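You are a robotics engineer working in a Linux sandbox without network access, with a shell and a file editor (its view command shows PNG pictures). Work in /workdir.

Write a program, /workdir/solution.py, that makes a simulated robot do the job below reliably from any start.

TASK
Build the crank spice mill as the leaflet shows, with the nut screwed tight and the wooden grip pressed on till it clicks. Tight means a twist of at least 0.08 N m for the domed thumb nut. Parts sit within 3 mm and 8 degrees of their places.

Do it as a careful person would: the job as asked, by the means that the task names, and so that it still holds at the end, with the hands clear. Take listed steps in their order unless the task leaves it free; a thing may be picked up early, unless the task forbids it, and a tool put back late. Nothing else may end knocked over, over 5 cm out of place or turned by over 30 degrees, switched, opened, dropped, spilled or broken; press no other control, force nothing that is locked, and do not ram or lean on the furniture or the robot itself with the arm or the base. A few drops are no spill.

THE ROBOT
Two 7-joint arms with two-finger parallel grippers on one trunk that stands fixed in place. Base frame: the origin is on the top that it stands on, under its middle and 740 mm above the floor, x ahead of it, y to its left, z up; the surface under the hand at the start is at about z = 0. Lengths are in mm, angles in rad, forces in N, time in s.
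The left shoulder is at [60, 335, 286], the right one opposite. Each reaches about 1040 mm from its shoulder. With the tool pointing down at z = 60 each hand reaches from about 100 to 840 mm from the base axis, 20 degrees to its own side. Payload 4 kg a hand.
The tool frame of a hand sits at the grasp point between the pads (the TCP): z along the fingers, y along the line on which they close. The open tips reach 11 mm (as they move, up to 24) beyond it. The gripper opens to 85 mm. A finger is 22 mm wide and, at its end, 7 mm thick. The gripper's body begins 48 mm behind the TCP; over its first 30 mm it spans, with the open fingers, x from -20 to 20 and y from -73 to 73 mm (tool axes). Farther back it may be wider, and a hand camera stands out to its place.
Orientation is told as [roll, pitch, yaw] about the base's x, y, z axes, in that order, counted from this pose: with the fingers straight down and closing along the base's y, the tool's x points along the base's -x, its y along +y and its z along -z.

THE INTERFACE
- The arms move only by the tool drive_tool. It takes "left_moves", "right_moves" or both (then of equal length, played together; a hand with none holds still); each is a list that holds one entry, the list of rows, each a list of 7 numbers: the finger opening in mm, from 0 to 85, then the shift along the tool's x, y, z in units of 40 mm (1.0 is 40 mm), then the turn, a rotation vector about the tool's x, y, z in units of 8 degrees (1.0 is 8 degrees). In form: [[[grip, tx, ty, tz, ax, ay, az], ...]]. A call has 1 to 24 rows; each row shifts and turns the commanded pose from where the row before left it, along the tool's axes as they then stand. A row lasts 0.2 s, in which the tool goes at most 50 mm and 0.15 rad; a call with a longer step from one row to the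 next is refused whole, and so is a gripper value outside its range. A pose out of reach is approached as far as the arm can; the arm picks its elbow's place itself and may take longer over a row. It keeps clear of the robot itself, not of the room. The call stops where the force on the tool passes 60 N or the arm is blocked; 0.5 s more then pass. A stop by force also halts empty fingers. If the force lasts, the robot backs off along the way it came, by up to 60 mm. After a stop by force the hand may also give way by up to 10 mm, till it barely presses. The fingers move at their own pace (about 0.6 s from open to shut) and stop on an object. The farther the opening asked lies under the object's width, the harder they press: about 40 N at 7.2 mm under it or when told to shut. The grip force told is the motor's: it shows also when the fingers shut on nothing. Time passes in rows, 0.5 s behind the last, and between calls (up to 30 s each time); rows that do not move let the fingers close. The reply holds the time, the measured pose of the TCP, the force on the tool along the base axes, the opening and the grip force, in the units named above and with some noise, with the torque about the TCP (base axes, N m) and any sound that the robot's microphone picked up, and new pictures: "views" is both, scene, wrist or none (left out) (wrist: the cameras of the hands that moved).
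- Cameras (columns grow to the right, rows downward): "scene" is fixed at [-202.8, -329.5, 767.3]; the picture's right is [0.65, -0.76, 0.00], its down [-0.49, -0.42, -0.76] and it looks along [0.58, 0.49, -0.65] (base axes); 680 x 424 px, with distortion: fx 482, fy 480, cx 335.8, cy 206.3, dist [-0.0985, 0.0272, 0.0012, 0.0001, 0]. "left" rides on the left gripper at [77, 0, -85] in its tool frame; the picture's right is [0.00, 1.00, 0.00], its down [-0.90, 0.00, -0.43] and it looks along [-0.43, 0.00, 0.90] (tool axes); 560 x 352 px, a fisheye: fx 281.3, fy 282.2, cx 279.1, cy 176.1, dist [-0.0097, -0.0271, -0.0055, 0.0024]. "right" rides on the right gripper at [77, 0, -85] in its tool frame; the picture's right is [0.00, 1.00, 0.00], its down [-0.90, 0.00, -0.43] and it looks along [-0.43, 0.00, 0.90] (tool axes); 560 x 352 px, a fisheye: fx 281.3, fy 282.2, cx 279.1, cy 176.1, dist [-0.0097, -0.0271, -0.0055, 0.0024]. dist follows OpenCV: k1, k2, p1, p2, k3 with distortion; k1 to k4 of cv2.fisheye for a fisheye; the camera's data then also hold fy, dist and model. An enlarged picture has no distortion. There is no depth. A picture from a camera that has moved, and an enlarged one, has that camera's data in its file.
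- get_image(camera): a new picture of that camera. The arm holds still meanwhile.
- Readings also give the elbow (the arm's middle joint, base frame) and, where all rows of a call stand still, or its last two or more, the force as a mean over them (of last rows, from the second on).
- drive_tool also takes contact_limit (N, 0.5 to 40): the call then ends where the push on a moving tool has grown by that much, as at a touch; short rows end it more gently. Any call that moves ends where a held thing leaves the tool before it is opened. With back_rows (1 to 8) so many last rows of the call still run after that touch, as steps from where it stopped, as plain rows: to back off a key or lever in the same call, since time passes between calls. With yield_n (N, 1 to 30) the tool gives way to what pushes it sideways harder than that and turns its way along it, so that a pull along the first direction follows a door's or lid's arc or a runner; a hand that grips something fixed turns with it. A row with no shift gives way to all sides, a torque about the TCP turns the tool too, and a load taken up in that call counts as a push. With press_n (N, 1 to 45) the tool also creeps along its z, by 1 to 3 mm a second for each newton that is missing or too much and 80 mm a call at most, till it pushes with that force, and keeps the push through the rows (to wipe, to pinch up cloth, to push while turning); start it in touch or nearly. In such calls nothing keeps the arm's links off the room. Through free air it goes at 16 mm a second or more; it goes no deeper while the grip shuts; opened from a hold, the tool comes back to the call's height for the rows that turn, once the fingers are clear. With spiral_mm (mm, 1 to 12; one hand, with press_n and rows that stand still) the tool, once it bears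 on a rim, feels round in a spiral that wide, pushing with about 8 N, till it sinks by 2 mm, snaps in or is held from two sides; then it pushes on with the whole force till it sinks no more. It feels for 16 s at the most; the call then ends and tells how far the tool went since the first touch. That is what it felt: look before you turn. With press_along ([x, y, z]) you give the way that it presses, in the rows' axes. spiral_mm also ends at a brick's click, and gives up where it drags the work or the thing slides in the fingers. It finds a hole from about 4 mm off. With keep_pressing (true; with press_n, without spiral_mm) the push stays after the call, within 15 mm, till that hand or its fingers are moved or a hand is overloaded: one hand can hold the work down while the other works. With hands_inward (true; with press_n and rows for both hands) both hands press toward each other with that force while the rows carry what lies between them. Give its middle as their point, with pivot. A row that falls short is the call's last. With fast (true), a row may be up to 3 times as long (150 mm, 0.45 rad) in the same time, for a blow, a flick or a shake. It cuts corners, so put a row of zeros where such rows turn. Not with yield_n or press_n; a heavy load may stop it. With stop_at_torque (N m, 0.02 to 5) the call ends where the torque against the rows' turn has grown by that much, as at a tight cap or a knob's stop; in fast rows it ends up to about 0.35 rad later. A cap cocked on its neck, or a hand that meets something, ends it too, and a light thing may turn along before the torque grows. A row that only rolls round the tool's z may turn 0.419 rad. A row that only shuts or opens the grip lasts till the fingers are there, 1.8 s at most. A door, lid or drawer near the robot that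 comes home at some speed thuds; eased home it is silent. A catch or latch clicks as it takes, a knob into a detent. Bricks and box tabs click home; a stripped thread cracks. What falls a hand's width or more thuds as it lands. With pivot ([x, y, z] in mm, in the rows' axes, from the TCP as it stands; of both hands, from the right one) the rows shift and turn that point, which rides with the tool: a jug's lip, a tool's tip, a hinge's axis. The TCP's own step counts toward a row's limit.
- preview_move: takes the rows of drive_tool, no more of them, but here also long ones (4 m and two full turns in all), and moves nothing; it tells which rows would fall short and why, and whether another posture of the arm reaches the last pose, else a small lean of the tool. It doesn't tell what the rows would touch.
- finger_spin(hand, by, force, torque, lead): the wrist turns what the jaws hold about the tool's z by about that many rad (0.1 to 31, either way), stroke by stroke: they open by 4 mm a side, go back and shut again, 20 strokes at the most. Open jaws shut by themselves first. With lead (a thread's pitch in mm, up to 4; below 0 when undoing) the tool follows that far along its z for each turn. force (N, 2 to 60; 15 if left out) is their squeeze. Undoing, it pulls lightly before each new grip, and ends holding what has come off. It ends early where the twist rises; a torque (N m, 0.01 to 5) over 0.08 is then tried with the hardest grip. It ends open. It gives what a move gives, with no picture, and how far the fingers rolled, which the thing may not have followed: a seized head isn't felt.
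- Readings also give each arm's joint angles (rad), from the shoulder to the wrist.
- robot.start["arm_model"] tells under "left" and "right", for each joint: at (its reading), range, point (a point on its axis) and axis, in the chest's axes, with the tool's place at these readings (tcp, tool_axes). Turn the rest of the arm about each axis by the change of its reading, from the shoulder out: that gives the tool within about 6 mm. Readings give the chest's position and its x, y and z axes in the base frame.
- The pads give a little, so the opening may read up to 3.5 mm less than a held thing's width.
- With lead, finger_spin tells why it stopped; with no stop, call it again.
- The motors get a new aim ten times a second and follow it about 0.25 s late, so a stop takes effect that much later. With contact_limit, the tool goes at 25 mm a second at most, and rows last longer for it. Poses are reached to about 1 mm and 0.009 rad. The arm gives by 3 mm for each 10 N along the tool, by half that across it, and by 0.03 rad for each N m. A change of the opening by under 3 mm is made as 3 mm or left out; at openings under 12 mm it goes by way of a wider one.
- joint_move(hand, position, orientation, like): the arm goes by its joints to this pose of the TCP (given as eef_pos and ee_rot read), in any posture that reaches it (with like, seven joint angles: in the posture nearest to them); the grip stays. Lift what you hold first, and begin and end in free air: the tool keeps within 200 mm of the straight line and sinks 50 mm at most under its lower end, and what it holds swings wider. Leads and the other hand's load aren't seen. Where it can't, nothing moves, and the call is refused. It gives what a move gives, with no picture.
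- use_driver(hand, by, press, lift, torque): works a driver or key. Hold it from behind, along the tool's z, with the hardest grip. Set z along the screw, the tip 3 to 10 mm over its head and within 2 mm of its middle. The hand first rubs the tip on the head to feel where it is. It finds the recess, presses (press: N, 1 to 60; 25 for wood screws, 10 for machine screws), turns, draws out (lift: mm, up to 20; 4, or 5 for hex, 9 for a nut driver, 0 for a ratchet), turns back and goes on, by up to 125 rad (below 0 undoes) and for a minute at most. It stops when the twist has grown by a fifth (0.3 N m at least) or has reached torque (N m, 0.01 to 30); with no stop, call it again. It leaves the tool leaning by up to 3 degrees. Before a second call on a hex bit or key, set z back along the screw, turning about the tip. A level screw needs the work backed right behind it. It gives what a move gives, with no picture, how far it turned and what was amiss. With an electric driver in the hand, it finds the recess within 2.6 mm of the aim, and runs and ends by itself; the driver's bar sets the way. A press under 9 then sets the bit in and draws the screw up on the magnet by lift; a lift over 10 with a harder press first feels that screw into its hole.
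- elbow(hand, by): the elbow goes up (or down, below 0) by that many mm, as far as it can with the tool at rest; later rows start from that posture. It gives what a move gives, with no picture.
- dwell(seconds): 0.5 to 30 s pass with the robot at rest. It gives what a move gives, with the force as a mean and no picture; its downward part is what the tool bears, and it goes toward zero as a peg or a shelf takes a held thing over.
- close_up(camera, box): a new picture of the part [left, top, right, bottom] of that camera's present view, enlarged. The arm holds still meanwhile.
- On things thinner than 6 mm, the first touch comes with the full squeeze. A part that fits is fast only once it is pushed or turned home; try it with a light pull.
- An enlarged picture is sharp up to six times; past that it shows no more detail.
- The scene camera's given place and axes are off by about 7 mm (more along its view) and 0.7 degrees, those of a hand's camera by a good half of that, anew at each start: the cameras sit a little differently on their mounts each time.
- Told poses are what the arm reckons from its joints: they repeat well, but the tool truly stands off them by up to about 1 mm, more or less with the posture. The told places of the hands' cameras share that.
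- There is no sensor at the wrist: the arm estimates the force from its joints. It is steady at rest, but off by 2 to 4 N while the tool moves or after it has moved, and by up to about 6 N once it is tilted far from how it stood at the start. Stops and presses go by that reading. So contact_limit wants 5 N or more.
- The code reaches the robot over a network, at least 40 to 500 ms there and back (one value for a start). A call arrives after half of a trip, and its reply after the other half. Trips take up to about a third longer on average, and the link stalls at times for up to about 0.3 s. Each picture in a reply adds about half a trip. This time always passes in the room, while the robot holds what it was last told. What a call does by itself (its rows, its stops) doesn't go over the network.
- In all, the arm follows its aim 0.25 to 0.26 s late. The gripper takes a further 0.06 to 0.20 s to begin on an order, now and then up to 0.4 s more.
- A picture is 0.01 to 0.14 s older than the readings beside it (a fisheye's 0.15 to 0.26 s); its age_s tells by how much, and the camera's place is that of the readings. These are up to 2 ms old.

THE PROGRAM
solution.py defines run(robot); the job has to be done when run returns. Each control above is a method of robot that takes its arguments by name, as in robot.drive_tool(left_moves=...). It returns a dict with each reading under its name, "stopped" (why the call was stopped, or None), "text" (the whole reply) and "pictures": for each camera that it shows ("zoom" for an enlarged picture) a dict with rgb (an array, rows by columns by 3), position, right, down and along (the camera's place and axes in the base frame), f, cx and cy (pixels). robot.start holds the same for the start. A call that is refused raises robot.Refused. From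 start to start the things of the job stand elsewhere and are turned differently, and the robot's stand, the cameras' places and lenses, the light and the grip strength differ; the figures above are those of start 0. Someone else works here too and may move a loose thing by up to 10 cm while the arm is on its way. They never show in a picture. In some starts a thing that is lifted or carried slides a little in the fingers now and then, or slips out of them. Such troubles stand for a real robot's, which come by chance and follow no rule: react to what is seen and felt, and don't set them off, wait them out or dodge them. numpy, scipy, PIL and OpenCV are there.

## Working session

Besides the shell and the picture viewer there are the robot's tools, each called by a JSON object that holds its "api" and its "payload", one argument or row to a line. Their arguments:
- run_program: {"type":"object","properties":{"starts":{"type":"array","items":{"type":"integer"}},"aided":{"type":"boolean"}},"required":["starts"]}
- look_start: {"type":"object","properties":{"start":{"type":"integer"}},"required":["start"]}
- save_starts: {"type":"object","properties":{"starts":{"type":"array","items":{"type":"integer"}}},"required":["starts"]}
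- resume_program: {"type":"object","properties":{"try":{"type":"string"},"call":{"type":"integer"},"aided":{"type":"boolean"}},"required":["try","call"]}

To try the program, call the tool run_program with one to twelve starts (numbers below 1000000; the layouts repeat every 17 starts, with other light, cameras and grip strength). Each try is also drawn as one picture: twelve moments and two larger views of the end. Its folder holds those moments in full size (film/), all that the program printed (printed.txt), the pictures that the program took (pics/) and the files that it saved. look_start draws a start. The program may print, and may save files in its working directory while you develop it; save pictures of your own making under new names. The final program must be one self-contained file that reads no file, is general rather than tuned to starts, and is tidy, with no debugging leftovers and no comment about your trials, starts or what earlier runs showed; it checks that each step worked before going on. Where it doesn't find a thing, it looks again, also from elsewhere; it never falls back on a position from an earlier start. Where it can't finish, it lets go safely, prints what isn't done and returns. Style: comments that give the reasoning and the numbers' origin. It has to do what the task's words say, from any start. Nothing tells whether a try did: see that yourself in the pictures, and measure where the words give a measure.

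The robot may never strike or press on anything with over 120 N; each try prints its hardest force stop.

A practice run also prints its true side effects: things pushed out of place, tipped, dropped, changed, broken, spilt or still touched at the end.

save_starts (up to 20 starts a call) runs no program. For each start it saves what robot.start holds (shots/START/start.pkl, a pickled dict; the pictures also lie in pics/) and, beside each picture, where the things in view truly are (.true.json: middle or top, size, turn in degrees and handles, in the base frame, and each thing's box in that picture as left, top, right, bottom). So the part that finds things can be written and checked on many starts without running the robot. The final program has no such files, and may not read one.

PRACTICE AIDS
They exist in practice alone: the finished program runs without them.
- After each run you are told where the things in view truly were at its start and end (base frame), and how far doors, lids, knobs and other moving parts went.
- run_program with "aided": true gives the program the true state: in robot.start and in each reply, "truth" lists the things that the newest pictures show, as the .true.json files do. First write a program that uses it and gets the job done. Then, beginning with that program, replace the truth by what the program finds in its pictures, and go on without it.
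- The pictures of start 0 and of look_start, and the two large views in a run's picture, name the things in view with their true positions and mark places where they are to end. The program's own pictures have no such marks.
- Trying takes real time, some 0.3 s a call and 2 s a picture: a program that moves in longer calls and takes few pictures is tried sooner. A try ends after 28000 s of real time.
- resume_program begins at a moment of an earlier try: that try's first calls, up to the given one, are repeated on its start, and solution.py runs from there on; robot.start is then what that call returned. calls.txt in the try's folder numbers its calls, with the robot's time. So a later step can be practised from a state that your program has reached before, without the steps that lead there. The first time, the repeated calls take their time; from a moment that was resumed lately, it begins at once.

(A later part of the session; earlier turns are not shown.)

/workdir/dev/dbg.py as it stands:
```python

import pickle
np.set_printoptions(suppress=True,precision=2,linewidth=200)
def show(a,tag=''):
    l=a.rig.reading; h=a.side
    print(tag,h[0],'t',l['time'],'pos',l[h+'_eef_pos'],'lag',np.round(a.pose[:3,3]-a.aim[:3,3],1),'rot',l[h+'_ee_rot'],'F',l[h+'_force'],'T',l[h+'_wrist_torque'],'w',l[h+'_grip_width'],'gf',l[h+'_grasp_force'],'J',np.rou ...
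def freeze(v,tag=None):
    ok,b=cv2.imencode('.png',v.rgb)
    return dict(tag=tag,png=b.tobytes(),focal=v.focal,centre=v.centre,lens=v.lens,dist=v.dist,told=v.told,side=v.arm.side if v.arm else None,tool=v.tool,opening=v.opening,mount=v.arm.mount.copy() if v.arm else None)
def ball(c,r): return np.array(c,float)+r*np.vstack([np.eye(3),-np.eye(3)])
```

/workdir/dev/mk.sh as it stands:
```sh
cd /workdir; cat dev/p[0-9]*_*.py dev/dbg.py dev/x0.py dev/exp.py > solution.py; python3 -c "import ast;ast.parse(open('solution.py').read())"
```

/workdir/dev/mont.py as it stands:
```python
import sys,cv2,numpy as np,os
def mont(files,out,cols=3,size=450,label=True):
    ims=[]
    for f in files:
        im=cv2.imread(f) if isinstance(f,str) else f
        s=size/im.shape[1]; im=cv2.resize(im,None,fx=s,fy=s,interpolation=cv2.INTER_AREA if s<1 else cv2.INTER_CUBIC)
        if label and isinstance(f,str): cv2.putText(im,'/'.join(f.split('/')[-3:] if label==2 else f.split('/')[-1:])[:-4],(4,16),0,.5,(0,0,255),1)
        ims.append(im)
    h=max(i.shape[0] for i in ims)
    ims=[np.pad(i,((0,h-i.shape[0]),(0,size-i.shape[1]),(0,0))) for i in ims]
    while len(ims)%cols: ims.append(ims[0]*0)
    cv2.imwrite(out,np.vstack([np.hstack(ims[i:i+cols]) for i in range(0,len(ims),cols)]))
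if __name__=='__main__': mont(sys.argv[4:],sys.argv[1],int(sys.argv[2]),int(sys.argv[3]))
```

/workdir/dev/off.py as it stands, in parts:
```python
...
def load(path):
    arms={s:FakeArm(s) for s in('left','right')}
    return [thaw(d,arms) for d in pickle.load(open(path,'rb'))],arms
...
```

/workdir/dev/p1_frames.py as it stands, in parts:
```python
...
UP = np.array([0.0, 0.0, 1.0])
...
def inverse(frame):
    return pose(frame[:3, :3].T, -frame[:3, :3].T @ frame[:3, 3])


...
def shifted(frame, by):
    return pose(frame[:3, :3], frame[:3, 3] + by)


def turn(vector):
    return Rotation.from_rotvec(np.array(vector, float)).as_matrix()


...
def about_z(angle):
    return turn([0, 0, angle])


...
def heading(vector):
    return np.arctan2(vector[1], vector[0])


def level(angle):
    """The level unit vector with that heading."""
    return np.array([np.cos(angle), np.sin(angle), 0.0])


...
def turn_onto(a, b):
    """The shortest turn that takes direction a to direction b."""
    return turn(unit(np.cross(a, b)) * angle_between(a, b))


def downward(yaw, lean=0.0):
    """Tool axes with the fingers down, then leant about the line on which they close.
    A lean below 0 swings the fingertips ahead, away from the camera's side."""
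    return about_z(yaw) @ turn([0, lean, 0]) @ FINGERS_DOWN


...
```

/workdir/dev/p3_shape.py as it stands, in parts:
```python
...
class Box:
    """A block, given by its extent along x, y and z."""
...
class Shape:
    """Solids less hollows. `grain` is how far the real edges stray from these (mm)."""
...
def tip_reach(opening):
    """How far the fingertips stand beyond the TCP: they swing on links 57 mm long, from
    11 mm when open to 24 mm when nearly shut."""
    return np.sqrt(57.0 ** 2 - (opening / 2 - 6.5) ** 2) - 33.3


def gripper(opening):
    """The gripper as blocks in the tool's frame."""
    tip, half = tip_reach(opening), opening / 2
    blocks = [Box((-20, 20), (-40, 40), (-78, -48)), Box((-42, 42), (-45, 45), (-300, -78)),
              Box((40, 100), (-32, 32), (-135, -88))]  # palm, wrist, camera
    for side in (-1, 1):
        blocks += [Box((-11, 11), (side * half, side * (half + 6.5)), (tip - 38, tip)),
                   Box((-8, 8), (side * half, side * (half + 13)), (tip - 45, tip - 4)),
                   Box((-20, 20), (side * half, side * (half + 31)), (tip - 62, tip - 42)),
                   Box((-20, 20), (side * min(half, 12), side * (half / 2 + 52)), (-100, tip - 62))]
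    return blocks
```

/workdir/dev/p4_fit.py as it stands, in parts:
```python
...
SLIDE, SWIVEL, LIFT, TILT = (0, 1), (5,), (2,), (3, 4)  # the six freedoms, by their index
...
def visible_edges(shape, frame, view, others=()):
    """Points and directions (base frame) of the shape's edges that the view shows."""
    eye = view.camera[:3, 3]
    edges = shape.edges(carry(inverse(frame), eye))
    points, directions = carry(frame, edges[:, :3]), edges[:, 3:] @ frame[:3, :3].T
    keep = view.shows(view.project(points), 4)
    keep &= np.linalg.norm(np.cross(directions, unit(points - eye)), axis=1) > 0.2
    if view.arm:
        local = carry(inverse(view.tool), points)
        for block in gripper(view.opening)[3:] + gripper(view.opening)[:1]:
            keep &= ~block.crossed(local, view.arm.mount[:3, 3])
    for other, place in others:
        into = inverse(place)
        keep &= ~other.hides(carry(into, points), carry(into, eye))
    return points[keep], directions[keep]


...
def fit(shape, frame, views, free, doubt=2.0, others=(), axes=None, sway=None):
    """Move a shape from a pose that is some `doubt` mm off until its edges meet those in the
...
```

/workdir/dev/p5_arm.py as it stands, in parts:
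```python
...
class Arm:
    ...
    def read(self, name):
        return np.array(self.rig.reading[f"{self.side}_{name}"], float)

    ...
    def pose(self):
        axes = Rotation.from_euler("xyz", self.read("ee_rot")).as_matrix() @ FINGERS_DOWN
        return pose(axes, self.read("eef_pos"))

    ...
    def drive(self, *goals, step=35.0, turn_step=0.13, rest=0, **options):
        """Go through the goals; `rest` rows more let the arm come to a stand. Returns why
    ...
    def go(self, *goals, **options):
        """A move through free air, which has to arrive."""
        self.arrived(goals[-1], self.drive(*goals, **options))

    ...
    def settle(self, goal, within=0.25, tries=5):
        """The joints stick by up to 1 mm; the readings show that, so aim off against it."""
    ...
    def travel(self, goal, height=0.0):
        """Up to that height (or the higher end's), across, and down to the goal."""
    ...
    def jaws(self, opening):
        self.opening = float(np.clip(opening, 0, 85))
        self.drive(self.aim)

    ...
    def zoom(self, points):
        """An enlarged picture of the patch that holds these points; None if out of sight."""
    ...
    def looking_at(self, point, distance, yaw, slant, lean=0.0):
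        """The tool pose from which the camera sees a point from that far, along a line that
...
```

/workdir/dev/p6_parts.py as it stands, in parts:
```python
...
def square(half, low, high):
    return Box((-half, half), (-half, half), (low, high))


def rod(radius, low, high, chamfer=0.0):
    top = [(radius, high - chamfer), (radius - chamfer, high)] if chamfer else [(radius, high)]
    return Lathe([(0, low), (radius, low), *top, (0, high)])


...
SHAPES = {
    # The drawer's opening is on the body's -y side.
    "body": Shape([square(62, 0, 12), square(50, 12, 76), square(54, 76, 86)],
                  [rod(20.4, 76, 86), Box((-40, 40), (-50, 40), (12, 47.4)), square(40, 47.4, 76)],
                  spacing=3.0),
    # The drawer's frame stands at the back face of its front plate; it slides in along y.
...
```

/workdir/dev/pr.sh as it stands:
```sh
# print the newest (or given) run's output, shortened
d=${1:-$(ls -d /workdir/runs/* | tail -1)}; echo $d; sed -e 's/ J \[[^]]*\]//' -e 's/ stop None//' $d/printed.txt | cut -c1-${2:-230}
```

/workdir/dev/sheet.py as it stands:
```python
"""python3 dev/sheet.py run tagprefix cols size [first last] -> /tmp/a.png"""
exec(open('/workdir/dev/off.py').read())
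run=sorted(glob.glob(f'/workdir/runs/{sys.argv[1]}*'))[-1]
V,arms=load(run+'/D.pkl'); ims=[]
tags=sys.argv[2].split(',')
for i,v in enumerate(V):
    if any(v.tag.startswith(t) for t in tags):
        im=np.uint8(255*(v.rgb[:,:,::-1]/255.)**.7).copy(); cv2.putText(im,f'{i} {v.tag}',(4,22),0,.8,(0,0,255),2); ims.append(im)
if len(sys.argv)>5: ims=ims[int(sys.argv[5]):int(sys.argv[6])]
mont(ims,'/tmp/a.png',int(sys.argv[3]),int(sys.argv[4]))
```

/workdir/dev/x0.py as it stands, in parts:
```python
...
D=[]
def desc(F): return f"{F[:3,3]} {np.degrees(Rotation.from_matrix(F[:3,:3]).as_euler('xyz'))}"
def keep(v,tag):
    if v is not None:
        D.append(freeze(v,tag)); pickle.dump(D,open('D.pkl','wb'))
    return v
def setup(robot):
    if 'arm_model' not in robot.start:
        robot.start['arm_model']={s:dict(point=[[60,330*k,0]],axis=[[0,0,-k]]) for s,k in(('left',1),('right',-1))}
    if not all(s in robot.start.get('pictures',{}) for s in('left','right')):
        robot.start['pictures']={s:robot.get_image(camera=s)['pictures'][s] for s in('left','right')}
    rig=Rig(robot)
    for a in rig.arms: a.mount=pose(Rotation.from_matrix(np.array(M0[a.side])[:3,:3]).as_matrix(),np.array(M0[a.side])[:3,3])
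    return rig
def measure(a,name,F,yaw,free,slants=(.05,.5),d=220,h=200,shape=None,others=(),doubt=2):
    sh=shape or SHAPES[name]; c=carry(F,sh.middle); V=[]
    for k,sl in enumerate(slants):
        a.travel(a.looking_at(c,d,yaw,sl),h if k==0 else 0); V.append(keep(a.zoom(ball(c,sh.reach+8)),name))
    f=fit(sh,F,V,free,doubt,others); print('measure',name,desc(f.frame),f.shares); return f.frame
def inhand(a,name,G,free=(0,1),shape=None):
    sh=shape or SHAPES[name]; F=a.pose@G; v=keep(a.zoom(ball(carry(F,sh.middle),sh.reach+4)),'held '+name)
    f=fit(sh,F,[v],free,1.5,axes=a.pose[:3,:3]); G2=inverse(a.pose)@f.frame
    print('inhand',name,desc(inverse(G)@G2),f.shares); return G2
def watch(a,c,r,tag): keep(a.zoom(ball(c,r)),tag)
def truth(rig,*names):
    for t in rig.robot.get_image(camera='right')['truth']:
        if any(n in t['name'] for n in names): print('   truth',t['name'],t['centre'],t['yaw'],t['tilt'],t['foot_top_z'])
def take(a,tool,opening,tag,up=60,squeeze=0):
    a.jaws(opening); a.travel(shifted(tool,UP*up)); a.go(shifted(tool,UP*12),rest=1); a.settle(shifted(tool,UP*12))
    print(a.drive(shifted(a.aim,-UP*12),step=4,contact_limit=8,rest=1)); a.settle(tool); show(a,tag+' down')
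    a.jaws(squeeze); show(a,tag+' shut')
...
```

View /tmp/a.png

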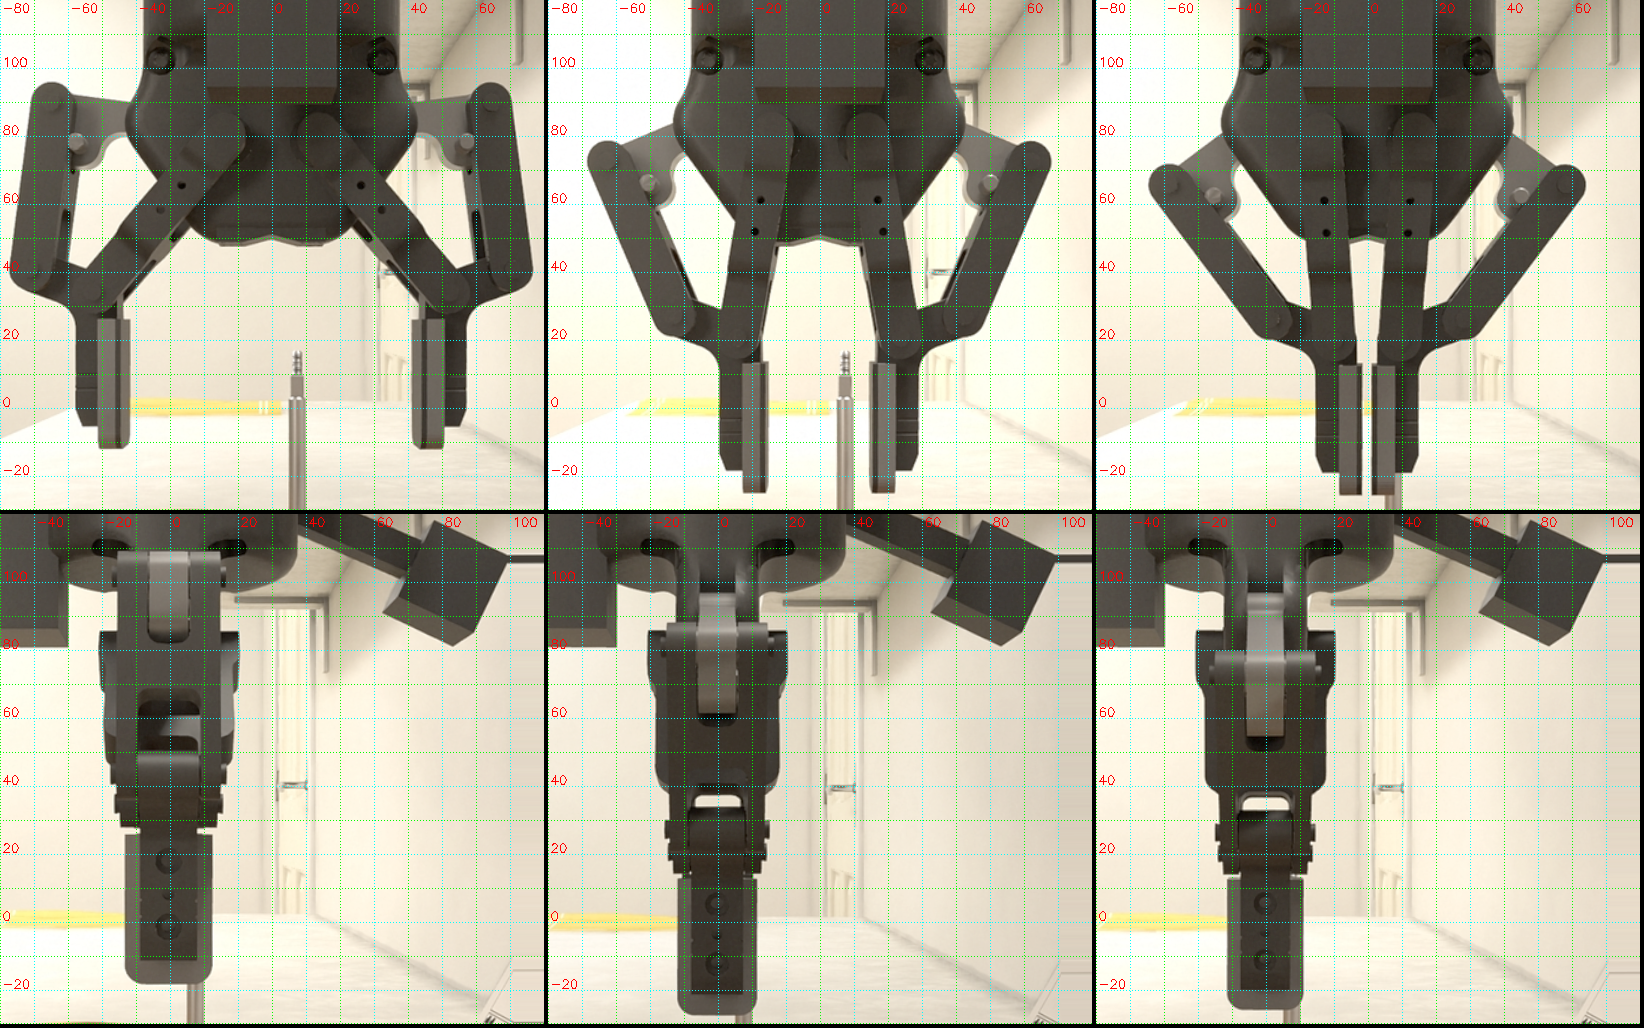

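```bash
cd /workdir; tail -4 runs/010_start0/calls.txt; python3 - <<'E'
s=open('dev/p3_shape.py').read()
a=s.index('def gripper(opening):')
s=s[:a]+'''def gripper(opening):
    """The gripper as blocks in the tool's frame, measured in pictures from the other hand.
    First come the wrist, the block behind it and the camera, which its own camera can't see."""
    tip, half = tip_reach(opening), opening / 2
    blocks = [Box((-44, 44), (-44, 44), (-340, -98)), Box((-70, -35), (-19, 19), (-130, -83)),
              Box((35, 98), (-22, 22), (-130, -82)), Box((-20, 20), (-43, 43), (-100, -48))]
    links = np.linspace((half, half + 32, tip - 42), (0, 63 + 0.1 * opening, -70 - 0.3 * opening), 5)
    for side in (-1, 1):
        blocks += [Box((-11, 11), (side * half, side * (half + 7)), (tip - 38, tip)),
                   Box((-8, 8), (side * half, side * (half + 14)), (tip - 45, tip - 6))]
        for lower, upper in zip(links, links[1:]):
            blocks.append(Box((-16, 16), (side * upper[0], side * max(lower[1], upper[1])),
                              (lower[2], upper[2])))
    return blocks
'''
open('dev/p3_shape.py','w').write(s)
s=open('dev/p4_fit.py').read()
s=s.replace("gripper(view.opening)[3:] + gripper(view.opening)[:1]","gripper(view.opening)[3:]")
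open('dev/p4_fit.py','w').write(s)
E
cat >> dev/x0.py <<'E'
TIP=Shape([rod(4,100,125.5,1), square(2.95,125.5,135.8), rod(2.5,135.8,146.6,1)],spacing=.6)
def thread_on(a,w,name,G,top,seat,yaw,c,step=1.5):
    """hover, measure tip, lower"""
    sh=SHAPES[name]; Ry=about_z(yaw-heading((a.pose@G)[:3,0])+heading(-a.pose[:3,0]))
    P=pose(Ry@(a.pose@G)[:3,:3],top); P=pose(turn_onto(P[:3,2],UP)@P[:3,:3],top+UP*4)
    goal=P@inverse(G)
    a.travel(shifted(goal,level(yaw)*(sh.high[0]*.5+8)+UP*6)); G=inhand(a,name,G)
    F=pose(about_z(np.radians(-81)),top-UP*146.6); v=keep(a.zoom(ball(top-UP*12,22)),'tip')
    f=fit(TIP,F,[v],SLIDE+SWIVEL,1.5,others=[(sh,a.pose@G)]); print('tip',desc(f.frame),f.shares)
    P[:2,3]=f.frame[:2,3]; goal=P@inverse(G)
    a.go(goal,rest=1); a.settle(goal); watch(w,top,40,'w')
    d=top[2]+4-seat
    if not lower(a,d-4,name+' mid',step=2.5): lower(a,6,name+' in',step=1)
    print('foot',(a.pose@G)[:3,3]); watch(w,top-UP*30,70,'w')
E
cat > dev/exp.py <<'E'
def run(robot):
    rig=setup(robot); L,R=rig.left,rig.right
    c=np.array([433.4,170.7,0]); top=c+UP*197.5
    F=pose(None,[382.8,488.8,4])
    yaw=-1.8; side=level(yaw+np.pi/2)
    tool=pose(turn(np.cross(UP,side)*np.radians(19))@downward(yaw),F[:3,3]+side*45+UP*47.2)
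    L.jaws(22); back=tool@pose(None,[0,0,-40]); L.travel(back); L.settle(back); print(L.drive(tool,step=5,contact_limit=8,rest=1)); L.settle(tool); show(L,'down')
    L.jaws(0); show(L,'shut'); G=inverse(L.pose)@F
    L.go(shifted(L.aim,UP*30),step=10,rest=1); show(L,'lifted'); G=inhand(L,'hopper',G,(0,1,2,3,4)); truth(rig,'hopper')
    L.go(shifted(L.aim,UP*190))
    thread_on(L,R,'hopper',G,top,86,-1.8,c)
    L.jaws(17); watch(R,top-UP*30,70,'w'); L.go(L.aim@pose(None,[0,0,-45]),step=10); L.go(shifted(L.aim,UP*70)); truth(rig,'hopper','spindle','body')
    # swap roles
    R.travel(pose(downward(2.0),[300,-60,200]),200)
    L.travel(L.looking_at(c+UP*170,270,-1.57,1.45,-1.1),250)
    for name,xy,tip,wd,seat in (('cover',(260,6),15.5,24,130),('collar',(367,25),2.5,18,156),('setting ring',(363,-30),2,35,168)):
        R.jaws(wd+14)
        F=measure(R,name,pose(None,[*xy,4]),3.3,SLIDE+LIFT,d=200,h=150,doubt=3)
        take(R,F@pose(downward(3.3),[0,0,tip+tip_reach(wd)]),wd+14,name); G=inverse(R.pose)@F
        R.go(shifted(R.aim,UP*30),rest=1); G=inhand(R,name,G)
        thread_on(R,L,name,G,top,seat,3.6,c)
        R.jaws(wd+10); R.go(shifted(R.aim,UP*(240-R.aim[2,3]))); truth(rig,name,'spindle','body')
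E
sh dev/mk.sh
```

```text
170 237.3 s drive_tool
171 237.5 s close_up
172 239.9 s drive_tool
173 240.1 s close_up
```

{"api": "resume_program", "payload": {
  "try": "010_start0",
  "call": 172,
  "aided": true
}}

```text
start 0: the program ran to its end; ended at 434 s after 137 calls; force stops 0; side effects: none; picture: runs/011_start0/film.png
truly, at the start (base frame, mm): mill body middle [433.0, 171.0, 43.0], turned -81.0 degrees; grounds drawer middle [266.0, 397.0, 24.0], turned -94.0 degrees; ring burr middle [274.0, 537.0, 19.0], turned 164.0 degrees; burr spindle middle [445.0, 384.0, 78.0], turned -94.0 degrees; brass hopper middle [383.0, 489.0, 29.0], turned -94.0 degrees; hopper cover middle [260.0, 6.0, 17.0], turned -94.0 degrees; spacer collar middle [367.0, 25.0, 10.0], turned -94.0 degrees; setting ring middle [363.0, -30.0, 9.0], turned -94.0 degrees; crank arm middle [490.0, -120.0, 22.0], turned -68.0 degrees; domed thumb nut middle [360.0, -88.0, 14.0], turned -94.0 degrees; crank grip middle [226.0, -95.0, 21.0], turned -46.0 degrees; crank tray middle [338.0, -29.0, 7.0], turned -94.0 degrees; burr tray middle [349.0, 441.0, 8.0], turned -94.0 degrees; leaflet middle [624.0, 164.0, 133.0], turned -90.0 degrees
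truly, at the end (base frame, mm): mill body middle [433.0, 171.0, 43.0], turned -81.0 degrees; grounds drawer middle [414.0, 167.0, 32.0], turned -81.0 degrees; ring burr middle [433.0, 170.0, 83.0], turned 164.0 degrees; burr spindle middle [433.0, 170.0, 125.0], turned -81.0 degrees; brass hopper middle [433.0, 170.0, 111.0], turned 60.0 degrees; hopper cover middle [293.0, -57.0, 17.0], turned -92.0 degrees; setting ring middle [433.0, 171.0, 108.0], turned -69.0 degrees; crank arm middle [490.0, -120.0, 22.0], turned -68.0 degrees; domed thumb nut middle [360.0, -88.0, 14.0], turned -94.0 degrees; crank grip middle [226.0, -95.0, 21.0], turned -46.0 degrees; leaflet middle [624.0, 164.0, 133.0], turned -90.0 degrees; burr tray middle [349.0, 441.0, 8.0], turned -94.0 degrees; crank tray middle [338.0, -29.0, 7.0], turned -94.0 degrees
 down r t 370.7 pos [367.2, 23.9, 31.8] lag [ 0.  -0.7  0.4] rot [0.0, 0.0, -2.99] F [0.2, -1.6, -2.0] T [0.17, 0.0, -0.01] w 30.7 gf 0.1 J [ 0.85  0.74  0.    1.77 -0.    0.63 -0.7 ] stop None
collar shut r t 371.7 pos [367.2, 23.9, 31.6] lag [ 0.  -0.7  0.2] rot [0.0, 0.0, -2.99] F [0.4, -1.8, -2.1] T [0.19, 0.02, 0.0] w 17.8 gf 39.9 J [ 0.85  0.74  0.    1.77 -0.    0.63 -0.7 ] stop None
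inhand collar [-0.07 -0.71 -0.  ] [0. 0. 0.] [0.8]
inhand collar [ 0.01 -0.01  0.  ] [-0.  0. -0.] [0.8]
tip [432.67 170.93  50.9 ] [  0.    0.  -78.8] [0.8]
collar mid r t 391.0 pos [432.8, 170.8, 187.6] lag [0.1 0.1 0.7] rot [0.0, -0.002, -2.379] F [0.3, -2.3, 1.7] T [0.17, -0.01, 0.06] w 17.8 gf 39.8 J [ 0.92  0.86 -0.02  0.92  0.02  1.36 -0.18] stop None
collar in r t 393.3 pos [433.0, 171.0, 182.2] lag [0.3 0.3 1.3] rot [0.0, -0.002, -2.379] F [-0.9, -1.2, 1.6] T [0.08, -0.27, 0.01] w 17.8 gf 39.6 J [ 0.92  0.86 -0.02  0.94  0.02  1.35 -0.18] stop None
foot [432.76 170.69 155.68]
   truth mill body [433.0, 171.0, 43.0] -81.0 0 [0.0, 86.0]
   truth burr spindle [433.0, 170.0, 125.0] -81.0 0 [51.0, 198.0]
   truth spacer collar [433.0, 171.0, 97.0] -69.0 0 [91.0, 103.0]
measure setting ring [363.08 -30.42   4.1 ] [0. 0. 0.] [0.71 0.71]
None
setting ring down r t 411.0 pos [363.2, -30.3, 28.7] lag [ 0.1  0.1 -0. ] rot [-0.002, -0.002, -2.981] F [-0.6, -2.0, 1.5] T [0.27, -0.11, 0.0] w 49.6 gf 0.0 J [ 0.79  0.69  0.02  1.92 -0.04  0.53 -0.58] stop None
setting ring shut r t 412.8 pos [363.3, -30.2, 29.0] lag [0.2 0.2 0.3] rot [-0.002, -0.002, -2.981] F [-0.6, -2.0, 1.6] T [0.27, -0.11, 0.0] w 35.1 gf 39.8 J [ 0.79  0.69  0.02  1.92 -0.03  0.53 -0.58] stop None
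inhand setting ring [-0.33  0.1   0.  ] [-0.  0. -0.] [0.75]
inhand setting ring [-0.02  0.05  0.  ] [0. 0. 0.] [0.75]
tip [432.7  169.87  50.9 ] [  0.     0.   -78.14] [0.8]
setting ring mid r t 429.2 pos [433.0, 170.4, 196.1] lag [-0.5 -0.  -0.6] rot [0.001, -0.002, -2.367] F [-1.8, -1.6, -0.6] T [0.21, -0.26, 0.08] w 34.8 gf 39.4 J [ 0.92  0.85 -0.03  0.91  0.02  1.39 -0.17] stop None
setting ring in r t 431.5 pos [433.3, 170.6, 189.8] lag [-0.2  0.2 -0.9] rot [0.001, -0.002, -2.367] F [0.0, -1.8, 0.9] T [0.21, 0.02, 0.08] w 34.8 gf 39.8 J [ 0.92  0.86 -0.03  0.92  0.02  1.37 -0.17] stop None
foot [432.93 170.17 164.9 ]
   truth mill body [433.0, 171.0, 43.0] -81.0 0 [0.0, 86.0]
   truth burr spindle [433.0, 170.0, 125.0] -81.0 0 [51.0, 198.0]
   truth setting ring [433.0, 171.0, 108.0] -69.0 0 [103.0, 113.0]
```

```bash
cd /workdir; sh dev/pr.sh | head -28; python3 dev/sheet.py 011 w,tip,held,cover 6 270
```

```text
/workdir/runs/011_start0
None
down l t 257.9 pos [427.0, 478.9, 50.9] lag [ 0.6 -0.1  0.4] rot [-0.332, -0.002, -1.796] F [-0.9, -3.1, 2.2] T [0.49, -0.13, -0.14] w 22.9 gf 0.0
shut l t 259.2 pos [426.8, 478.9, 51.1] lag [ 0.4 -0.1  0.6] rot [-0.335, 0.0, -1.796] F [-1.3, -3.4, 2.1] T [0.63, 0.03, -0.14] w 6.7 gf 40.0
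lifted l t 260.7 pos [427.0, 478.8, 80.7] lag [ 0.6 -0.2  0.2] rot [-0.33, -0.002, -1.796] F [0.6, -4.1, -2.7] T [0.56, 0.19, -0.2] w 6.7 gf 39.1
inhand hopper [0.12 0.22 0.29] [-0.39  0.08  0.14] [0.67]
   truth brass hopper [383.0, 489.0, 58.0] -95.0 0 [33.0, 84.0]
   truth hopper cover [260.0, 6.0, 17.0] -94.0 0 [4.0, 30.0]
inhand hopper [ 0.06  0.06 -0.02] [ 0.  0. -0.] [0.65]
tip [432.09 169.75  50.9 ] [  0.     0.   -80.98] [0.61]
hopper mid l t 287.9 pos [397.2, 198.2, 142.8] lag [0. 0. 0.] rot [-0.338, 0.007, 0.895] F [-2.7, -2.9, 0.1] T [0.49, -0.26, 0.27] w 6.7 gf 39.4 stop stopped in row 21 (left hand): the force on the tool changed by as much as was a
foot [432.11 169.61  96.11]
   truth mill body [433.0, 171.0, 43.0] -81.0 0 [0.0, 86.0]
   truth burr spindle [433.0, 170.0, 125.0] -81.0 0 [51.0, 198.0]
   truth brass hopper [433.0, 170.0, 111.0] 60.0 0 [86.0, 136.0]
   truth hopper cover [260.0, 6.0, 17.0] -94.0 0 [4.0, 30.0]
measure cover [260.15   6.03   4.32] [0. 0. 0.] [0.86 0.72]
None
cover down r t 324.8 pos [260.1, 6.2, 43.3] lag [-0.1  0.1 -0.1] rot [0.0, 0.0, -2.986] F [-0.5, -1.1, 1.9] T [0.04, -0.16, 0.03] w 38.5 gf 0.0
cover shut r t 326.1 pos [260.1, 6.1, 43.2] lag [-0.1  0.  -0.2] rot [0.0, 0.0, -2.977] F [0.3, -1.7, 2.3] T [0.16, -0.01, 0.03] w 0.0 gf 32.1
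inhand cover [ 0.02 -1.4   0.  ] [0. 0. 0.] [0.04]
inhand cover [-0.   -0.14  0.  ] [0. 0. 0.] [0.1]
tip [434.22 171.18  50.9 ] [  0.     0.   -81.01] [0.66]
cover mid r t 342.8 pos [433.6, 173.0, 221.7] lag [0. 0. 0.] rot [-0.002, 0.004, -2.355] F [0.3, -1.1, 2.7] T [0.06, 0.06, -0.03] w 0.0 gf 32.5 stop stopped in row 11 (right hand): the force on the tool changed by as much as was a
foot [434.65 171.9  182.81]
   truth mill body [433.0, 171.0, 43.0] -81.0 0 [0.0, 86.0]
   truth burr spindle [433.0, 170.0, 125.0] -81.0 0 [51.0, 198.0]
   truth hopper cover [293.0, -57.0, 17.0] -92.0 0 [4.0, 30.0]
```

View /tmp/a.png

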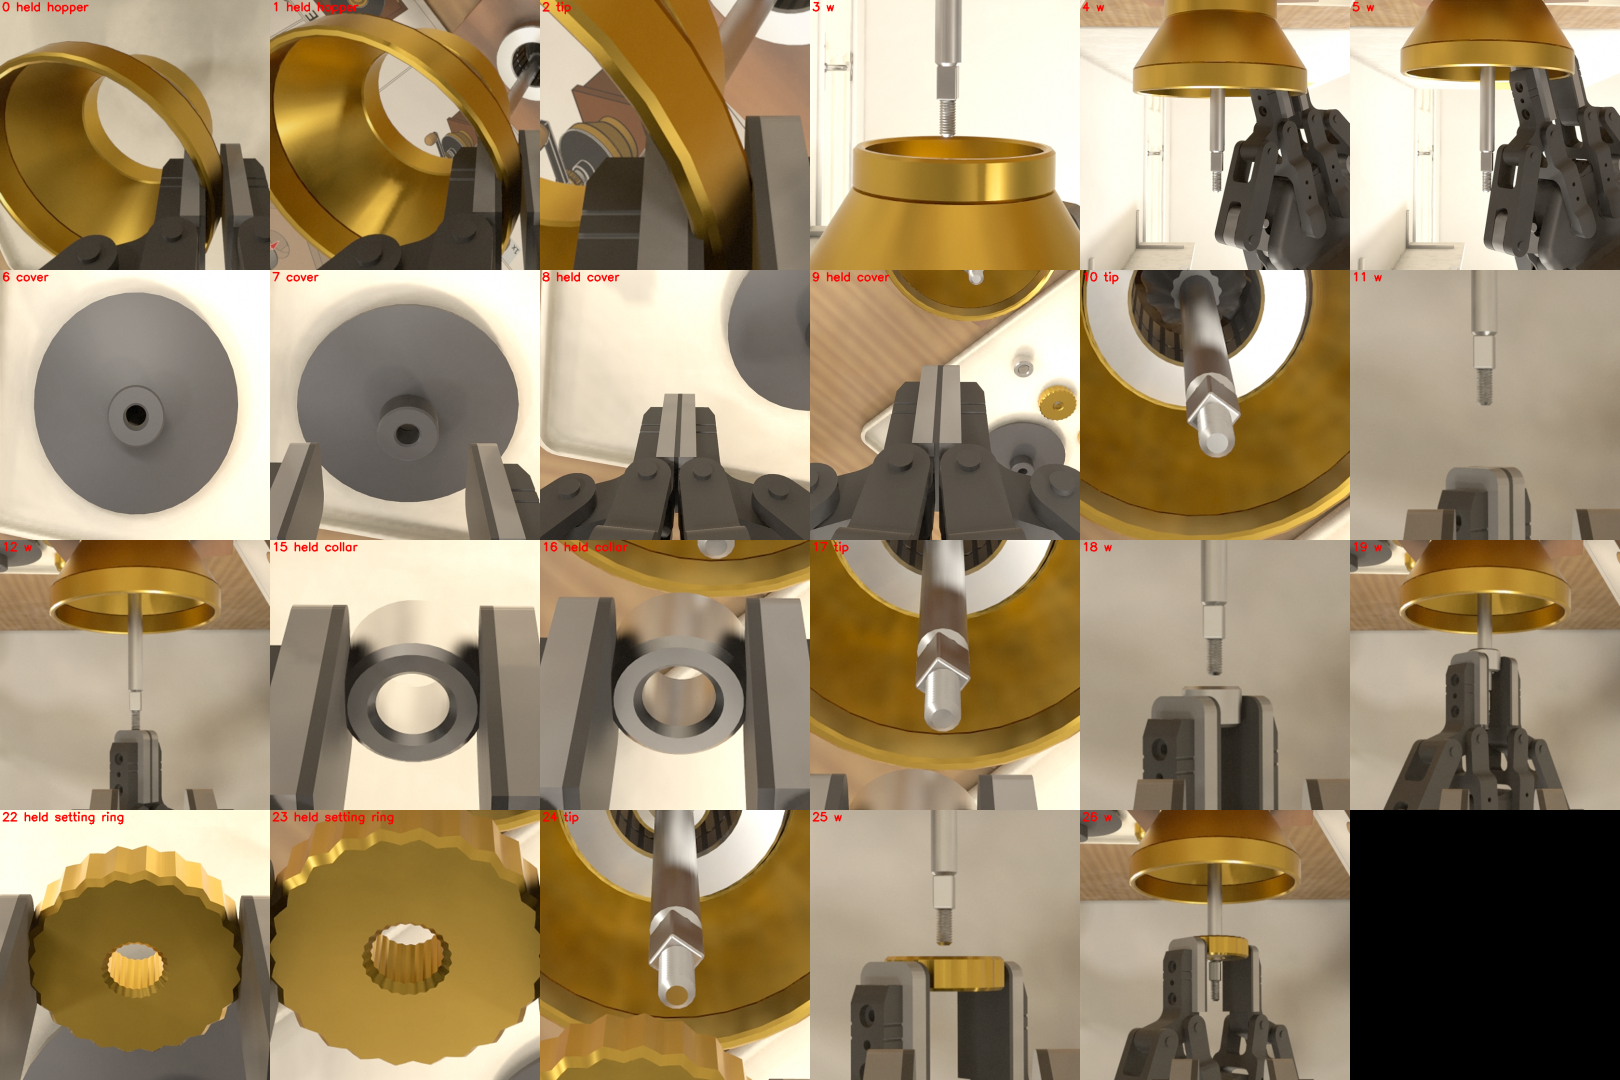

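```bash
cd /workdir; cat > dev/exp.py <<'E'
def run(robot):
    rig=setup(robot); L,R=rig.left,rig.right
    c=np.array([433.4,170.7,0]); top=c+UP*197.5
    R.go(shifted(R.aim,UP*60))
    for name,xy,tip,wd,seat in (('cover',(293,-57),15.5,24,130),('collar',(367,25),2.5,18,156),('setting ring',(363,-30),2,35,168)):
        R.jaws(wd+14)
        F=measure(R,name,pose(None,[*xy,4]),3.3,SLIDE+LIFT,d=200,h=150,doubt=3)
        take(R,F@pose(downward(3.3),[0,0,tip+tip_reach(wd)]),wd+14,name); G=inverse(R.pose)@F
        R.go(shifted(R.aim,UP*30),rest=1); G=inhand(R,name,G)
        thread_on(R,L,name,G,top,seat,3.6,c)
        R.jaws(wd+10); R.go(shifted(R.aim,UP*(240-R.aim[2,3]))); truth(rig,name,'spindle','body')
    F=pose(Rotation.from_euler('xyz',[-20,10.6,-67.9],degrees=True).as_matrix(),[471.5,-85,18.3])
    R.jaws(50); F=measure(R,'crank',F,-1.2,range(6),slants=(.05,.35,.6),d=200,h=200)
    tool=F@pose(downward(0),[0,0,1+tip_reach(18)])
    R.jaws(28); back=tool@pose(None,[0,0,-40]); R.travel(back); R.settle(back); print(R.drive(tool,step=4,contact_limit=8,rest=1)); R.settle(tool); show(R,'down')
    R.jaws(0); show(R,'shut'); G=inverse(R.pose)@F
    R.go(shifted(R.aim,UP*30),step=10,rest=1); G=inhand(R,'crank',G,(0,1,2,3,4,5)); truth(rig,'crank arm')
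    P=pose(about_z(np.radians(-80)),top+UP*4); goal=P@inverse(G)
    R.travel(goal@pose(None,[-16,0,-6])); G=inhand(R,'crank',G,(0,1,5)); watch(L,top+[0,-30,10],60,'w')
    v=keep(R.zoom(ball(top-UP*12,18)),'tip'); f=fit(TIP,pose(P[:3,:3],top-UP*146.6),[v],SLIDE+SWIVEL,1.5,others=[(SHAPES['crank'],R.pose@G)]); print('tip',desc(f.frame),f.shares)
    goal=shifted(f.frame,UP*150.6)@inverse(G); R.go(goal,rest=1); R.settle(goal); watch(L,top,25,'w')
    if not lower(R,12,'on thread',step=1.5):
        R.settle(shifted(goal,-UP*12)); watch(L,top-UP*10,25,'w'); keep(R.zoom(ball(top-UP*5,18)),'w'); lower(R,13,'on square',step=.7)
    print('foot',(R.pose@G)[:3,3]); watch(L,top-UP*10,25,'w'); keep(R.zoom(ball(top-UP*10,18)),'w')
    R.jaws(28); R.go(shifted(R.aim,UP*40)); truth(rig,'crank arm','spindle','body'); watch(L,top-UP*10,60,'w')
    F=measure(R,'nut',pose(None,[360,-88,4]),3.3,SLIDE+LIFT,d=200,h=240,doubt=3); show(R,'end'); R.jaws(38)
E
sh dev/mk.sh; grep -n "" runs/011_start0/calls.txt | awk '$2>315 && $2<328' 
```

```text
214:214 315.4 s drive_tool
215:215 315.6 s close_up
216:216 317.8 s drive_tool
217:217 318.0 s close_up
218:218 319.2 s drive_tool
219:219 320.9 s drive_tool
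220:220 322.2 s drive_tool
221:221 323.7 s drive_tool
222:222 324.8 s drive_tool
223:223 326.1 s drive_tool
224:224 327.2 s drive_tool
225:225 327.4 s close_up
```

{"api": "resume_program", "payload": {
  "try": "011_start0",
  "call": 222,
  "aided": true
}}

```text
start 0: the program ran to its end; ended at 529 s after 164 calls; force stops 0; side effects: none; picture: runs/012_start0/film.png
truly, at the start (base frame, mm): mill body middle [433.0, 171.0, 43.0], turned -81.0 degrees; grounds drawer middle [266.0, 397.0, 24.0], turned -94.0 degrees; ring burr middle [274.0, 537.0, 19.0], turned 164.0 degrees; burr spindle middle [445.0, 384.0, 78.0], turned -94.0 degrees; brass hopper middle [383.0, 489.0, 29.0], turned -94.0 degrees; hopper cover middle [260.0, 6.0, 17.0], turned -94.0 degrees; spacer collar middle [367.0, 25.0, 10.0], turned -94.0 degrees; setting ring middle [363.0, -30.0, 9.0], turned -94.0 degrees; crank arm middle [490.0, -120.0, 22.0], turned -68.0 degrees; domed thumb nut middle [360.0, -88.0, 14.0], turned -94.0 degrees; crank grip middle [226.0, -95.0, 21.0], turned -46.0 degrees; crank tray middle [338.0, -29.0, 7.0], turned -94.0 degrees; burr tray middle [349.0, 441.0, 8.0], turned -94.0 degrees; leaflet middle [624.0, 164.0, 133.0], turned -90.0 degrees
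truly, at the end (base frame, mm): mill body middle [433.0, 171.0, 43.0], turned -81.0 degrees; grounds drawer middle [414.0, 167.0, 32.0], turned -81.0 degrees; burr spindle middle [434.0, 171.0, 125.0], turned -83.0 degrees; brass hopper middle [434.0, 171.0, 111.0], turned 60.0 degrees; hopper cover middle [434.0, 171.0, 143.0], turned -58.0 degrees; setting ring middle [434.0, 171.0, 173.0], turned -59.0 degrees; crank arm middle [439.0, 131.0, 190.0], turned -82.0 degrees; domed thumb nut middle [360.0, -88.0, 14.0], turned -94.0 degrees; crank grip middle [226.0, -95.0, 21.0], turned -46.0 degrees; crank tray middle [338.0, -29.0, 7.0], turned -94.0 degrees; burr tray middle [349.0, 441.0, 8.0], turned -94.0 degrees; leaflet middle [624.0, 164.0, 133.0], turned -90.0 degrees
 ] [-0.  0. -0.] [0.75]
inhand setting ring [-0.02  0.06 -0.  ] [ 0.  0. -0.] [0.75]
tip [433.43 171.23  50.9 ] [  0.     0.   -83.24] [0.71]
setting ring mid r t 462.6 pos [434.3, 171.4, 196.3] lag [ 0.  -0.2 -0.3] rot [0.002, 0.002, -2.372] F [0.1, -1.4, 0.8] T [0.08, -0.04, 0.07] w 34.8 gf 39.5 J [ 0.92  0.85 -0.01  0.91  0.01  1.38 -0.16] stop None
setting ring in r t 464.9 pos [434.3, 171.4, 193.1] lag [0. 0. 0.] rot [0.002, 0.002, -2.372] F [1.5, -2.3, 3.1] T [0.13, 0.12, 0.05] w 34.8 gf 39.8 J [ 0.92  0.85 -0.01  0.91  0.01  1.38 -0.16] stop stopped in row 8 (right hand): the force on the tool changed by as much as was asked; the commanded pose now lies on the row's line, as far along as the tool got
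foot [433.92 170.97 168.12]
   truth mill body [433.0, 171.0, 43.0] -81.0 0 [0.0, 86.0]
   truth burr spindle [434.0, 171.0, 125.0] -81.0 0 [51.0, 198.0]
   truth setting ring [434.0, 172.0, 173.0] -59.0 0 [168.0, 178.0]
measure crank [471.71 -84.97  16.12] [-17.16  10.99 -68.08] [0.6  0.56 0.52]
None
down r t 498.9 pos [480.4, -87.0, 39.3] lag [ 0.5 -0.2  0.6] rot [-0.291, 0.191, -1.187] F [-0.6, -0.2, -0.3] T [-0.1, -0.1, -0.01] w 28.1 gf 0.1 J [ 0.33  0.93 -0.13  1.38 -0.1   1.13  1.61] stop None
shut r t 500.2 pos [480.5, -87.0, 39.2] lag [ 0.6 -0.2  0.5] rot [-0.289, 0.191, -1.187] F [-0.2, -0.2, -0.1] T [-0.09, -0.14, -0.02] w 18.1 gf 39.9 J [ 0.33  0.93 -0.13  1.38 -0.1   1.13  1.61] stop None
inhand crank [ 4.22  0.35 -2.13] [ 2.35 -4.07 -0.27] [0.8]
   truth crank arm [491.0, -122.0, 51.0] -68.0 19 [30.0, 72.0]
inhand crank [ 0.04 -0.01 -0.  ] [-0.   -0.   -0.01] [0.76]
tip [433.81 170.79  50.9 ] [  0.     0.   -81.52] [0.69]
on thread r t 514.1 pos [434.3, 172.9, 222.6] lag [0. 0. 0.] rot [-0.03, 0.072, -1.419] F [1.8, -3.3, 2.8] T [0.36, 0.19, -0.03] w 18.1 gf 39.8 J [ 0.88  0.82 -0.03  0.89 -0.05  1.41  0.83] stop stopped in row 8 (right hand): the force on the tool changed by as much as was asked; the commanded pose now lies on the row's line, as far along as the tool got
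foot [433.71 171.18 195.52]
   truth mill body [433.0, 171.0, 43.0] -81.0 0 [0.0, 86.0]
   truth burr spindle [434.0, 171.0, 125.0] -83.0 0 [51.0, 198.0]
   truth crank arm [439.0, 131.0, 190.0] -82.0 15 [166.0, 214.0]
measure nut [359.02 -88.26   3.77] [0. 0. 0.] [0.64 0.63]
end r t 527.0 pos [379.4, -81.2, 103.1] lag [-0.3 -0.2 -0.1] rot [0.003, 0.002, -2.979] F [-0.3, -2.5, 1.7] T [0.29, -0.13, 0.03] w 28.1 gf 0.2 J [ 0.66  0.5   0.    1.94  0.    0.7  -0.5 ] stop None
```

```bash
cd /workdir; sh dev/pr.sh | head -24 | cut -c1-160; cat > /tmp/t.py <<'E'
exec(open('/workdir/dev/off.py').read())
V,arms=load('runs/012_start0/D.pkl'); print([(i,v.tag) for i,v in enumerate(V)])
E
python3 /tmp/t.py;  python3 dev/sheet.py 012 'w,tip,held crank,crank,held cover' 6 270
```

```text
/workdir/runs/012_start0
measure cover [293.15 -56.73   4.27] [0. 0. 0.] [0.85 0.74]
None
cover down r t 345.5 pos [293.5, -56.5, 43.8] lag [0.5 0.2 0.3] rot [0.0, -0.002, -2.982] F [-0.2, 0.5, -0.5] T [-0.11, -0.15, -0.06] w 38.5 gf 0.0
cover shut r t 346.8 pos [293.5, -56.5, 43.8] lag [0.5 0.2 0.3] rot [0.0, -0.002, -2.982] F [-0.3, 0.3, -0.2] T [-0.12, -0.17, -0.05] w 23.7 gf 39.6
inhand cover [ 0.06  0.2  -0.  ] [0. 0. 0.] [0.72]
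inhand cover [-0.04  0.01  0.  ] [0. 0. 0.] [0.81]
tip [434.48 172.21  50.9 ] [  0.     0.   -72.57] [0.62]
cover mid r t 367.9 pos [434.7, 172.1, 174.1] lag [ 0.  -0.4  0.1] rot [-0.007, -0.002, -2.358] F [-0.1, -2.9, 1.4] T [0.15, 0.04, -0.03] w 23.7 gf 39.8
cover in r t 369.9 pos [434.2, 171.5, 171.4] lag [0. 0. 0.] rot [-0.005, -0.005, -2.358] F [-0.9, -3.6, 0.0] T [0.23, 0.04, 0.0] w 23.7 gf 39.6 stop stopped in 
foot [433.73 171.34 131.87]
   truth mill body [433.0, 171.0, 43.0] -81.0 0 [0.0, 86.0]
   truth burr spindle [434.0, 171.0, 125.0] -81.0 0 [51.0, 198.0]
   truth hopper cover [434.0, 172.0, 143.0] -58.0 0 [130.0, 156.0]
measure collar [366.77  24.57   5.06] [0. 0. 0.] [0.89 0.84]
None
collar down r t 397.7 pos [367.0, 24.9, 31.4] lag [-0.1  0.1 -0.1] rot [0.004, -0.004, -2.983] F [-1.5, -2.7, 0.0] T [0.32, -0.27, -0.03] w 33.7 gf 0.1
collar shut r t 398.8 pos [366.9, 24.9, 31.6] lag [-0.2  0.1  0.1] rot [-0.002, 0.005, -2.983] F [0.9, -1.2, 0.7] T [0.09, 0.09, -0.05] w 17.8 gf 39.8
inhand collar [0.05 0.3  0.  ] [ 0.  0. -0.] [0.81]
inhand collar [ 0. -0. -0.] [-0.  0.  0.] [0.81]
tip [433.81 171.21  50.9 ] [  0.     0.   -77.33] [0.76]
collar mid r t 416.6 pos [433.8, 172.0, 187.7] lag [0.  0.2 0.8] rot [-0.002, 0.003, -2.366] F [-1.0, -1.4, 2.7] T [0.08, -0.25, 0.07] w 17.8 gf 40.0
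collar in r t 418.9 pos [434.2, 172.4, 183.3] lag [0.4 0.6 2.4] rot [-0.002, 0.003, -2.366] F [-0.1, -2.6, 5.1] T [0.09, -0.02, 0.08] w 17.8 gf 39.4
foot [434.12 172.29 156.76]
[(0, 'cover'), (1, 'cover'), (2, 'held cover'), (3, 'held cover'), (4, 'tip'), (5, 'w'), (6, 'w'), (7, 'collar'), (8, 'collar'), (9, 'held collar'), (10, 'held collar'), (11, 'tip'), (12, 'w'), (13, 'w'), (14, 'setting ring'), (15, 'setting ring'), (16, 'held setting ring'), (17, 'held setting ring'), (18, 'tip'), (19, 'w'), (20, 'w'), (21, 'crank'), (22, 'crank'), (23, 'crank'), (24, 'held crank'), (25, 'held crank'), (26, 'w'), (27, 'tip'), (28, 'w'), (29, 'w'), (30, 'w'), (31, 'w'), (32, 'nut'), (33, 'nut')]
```

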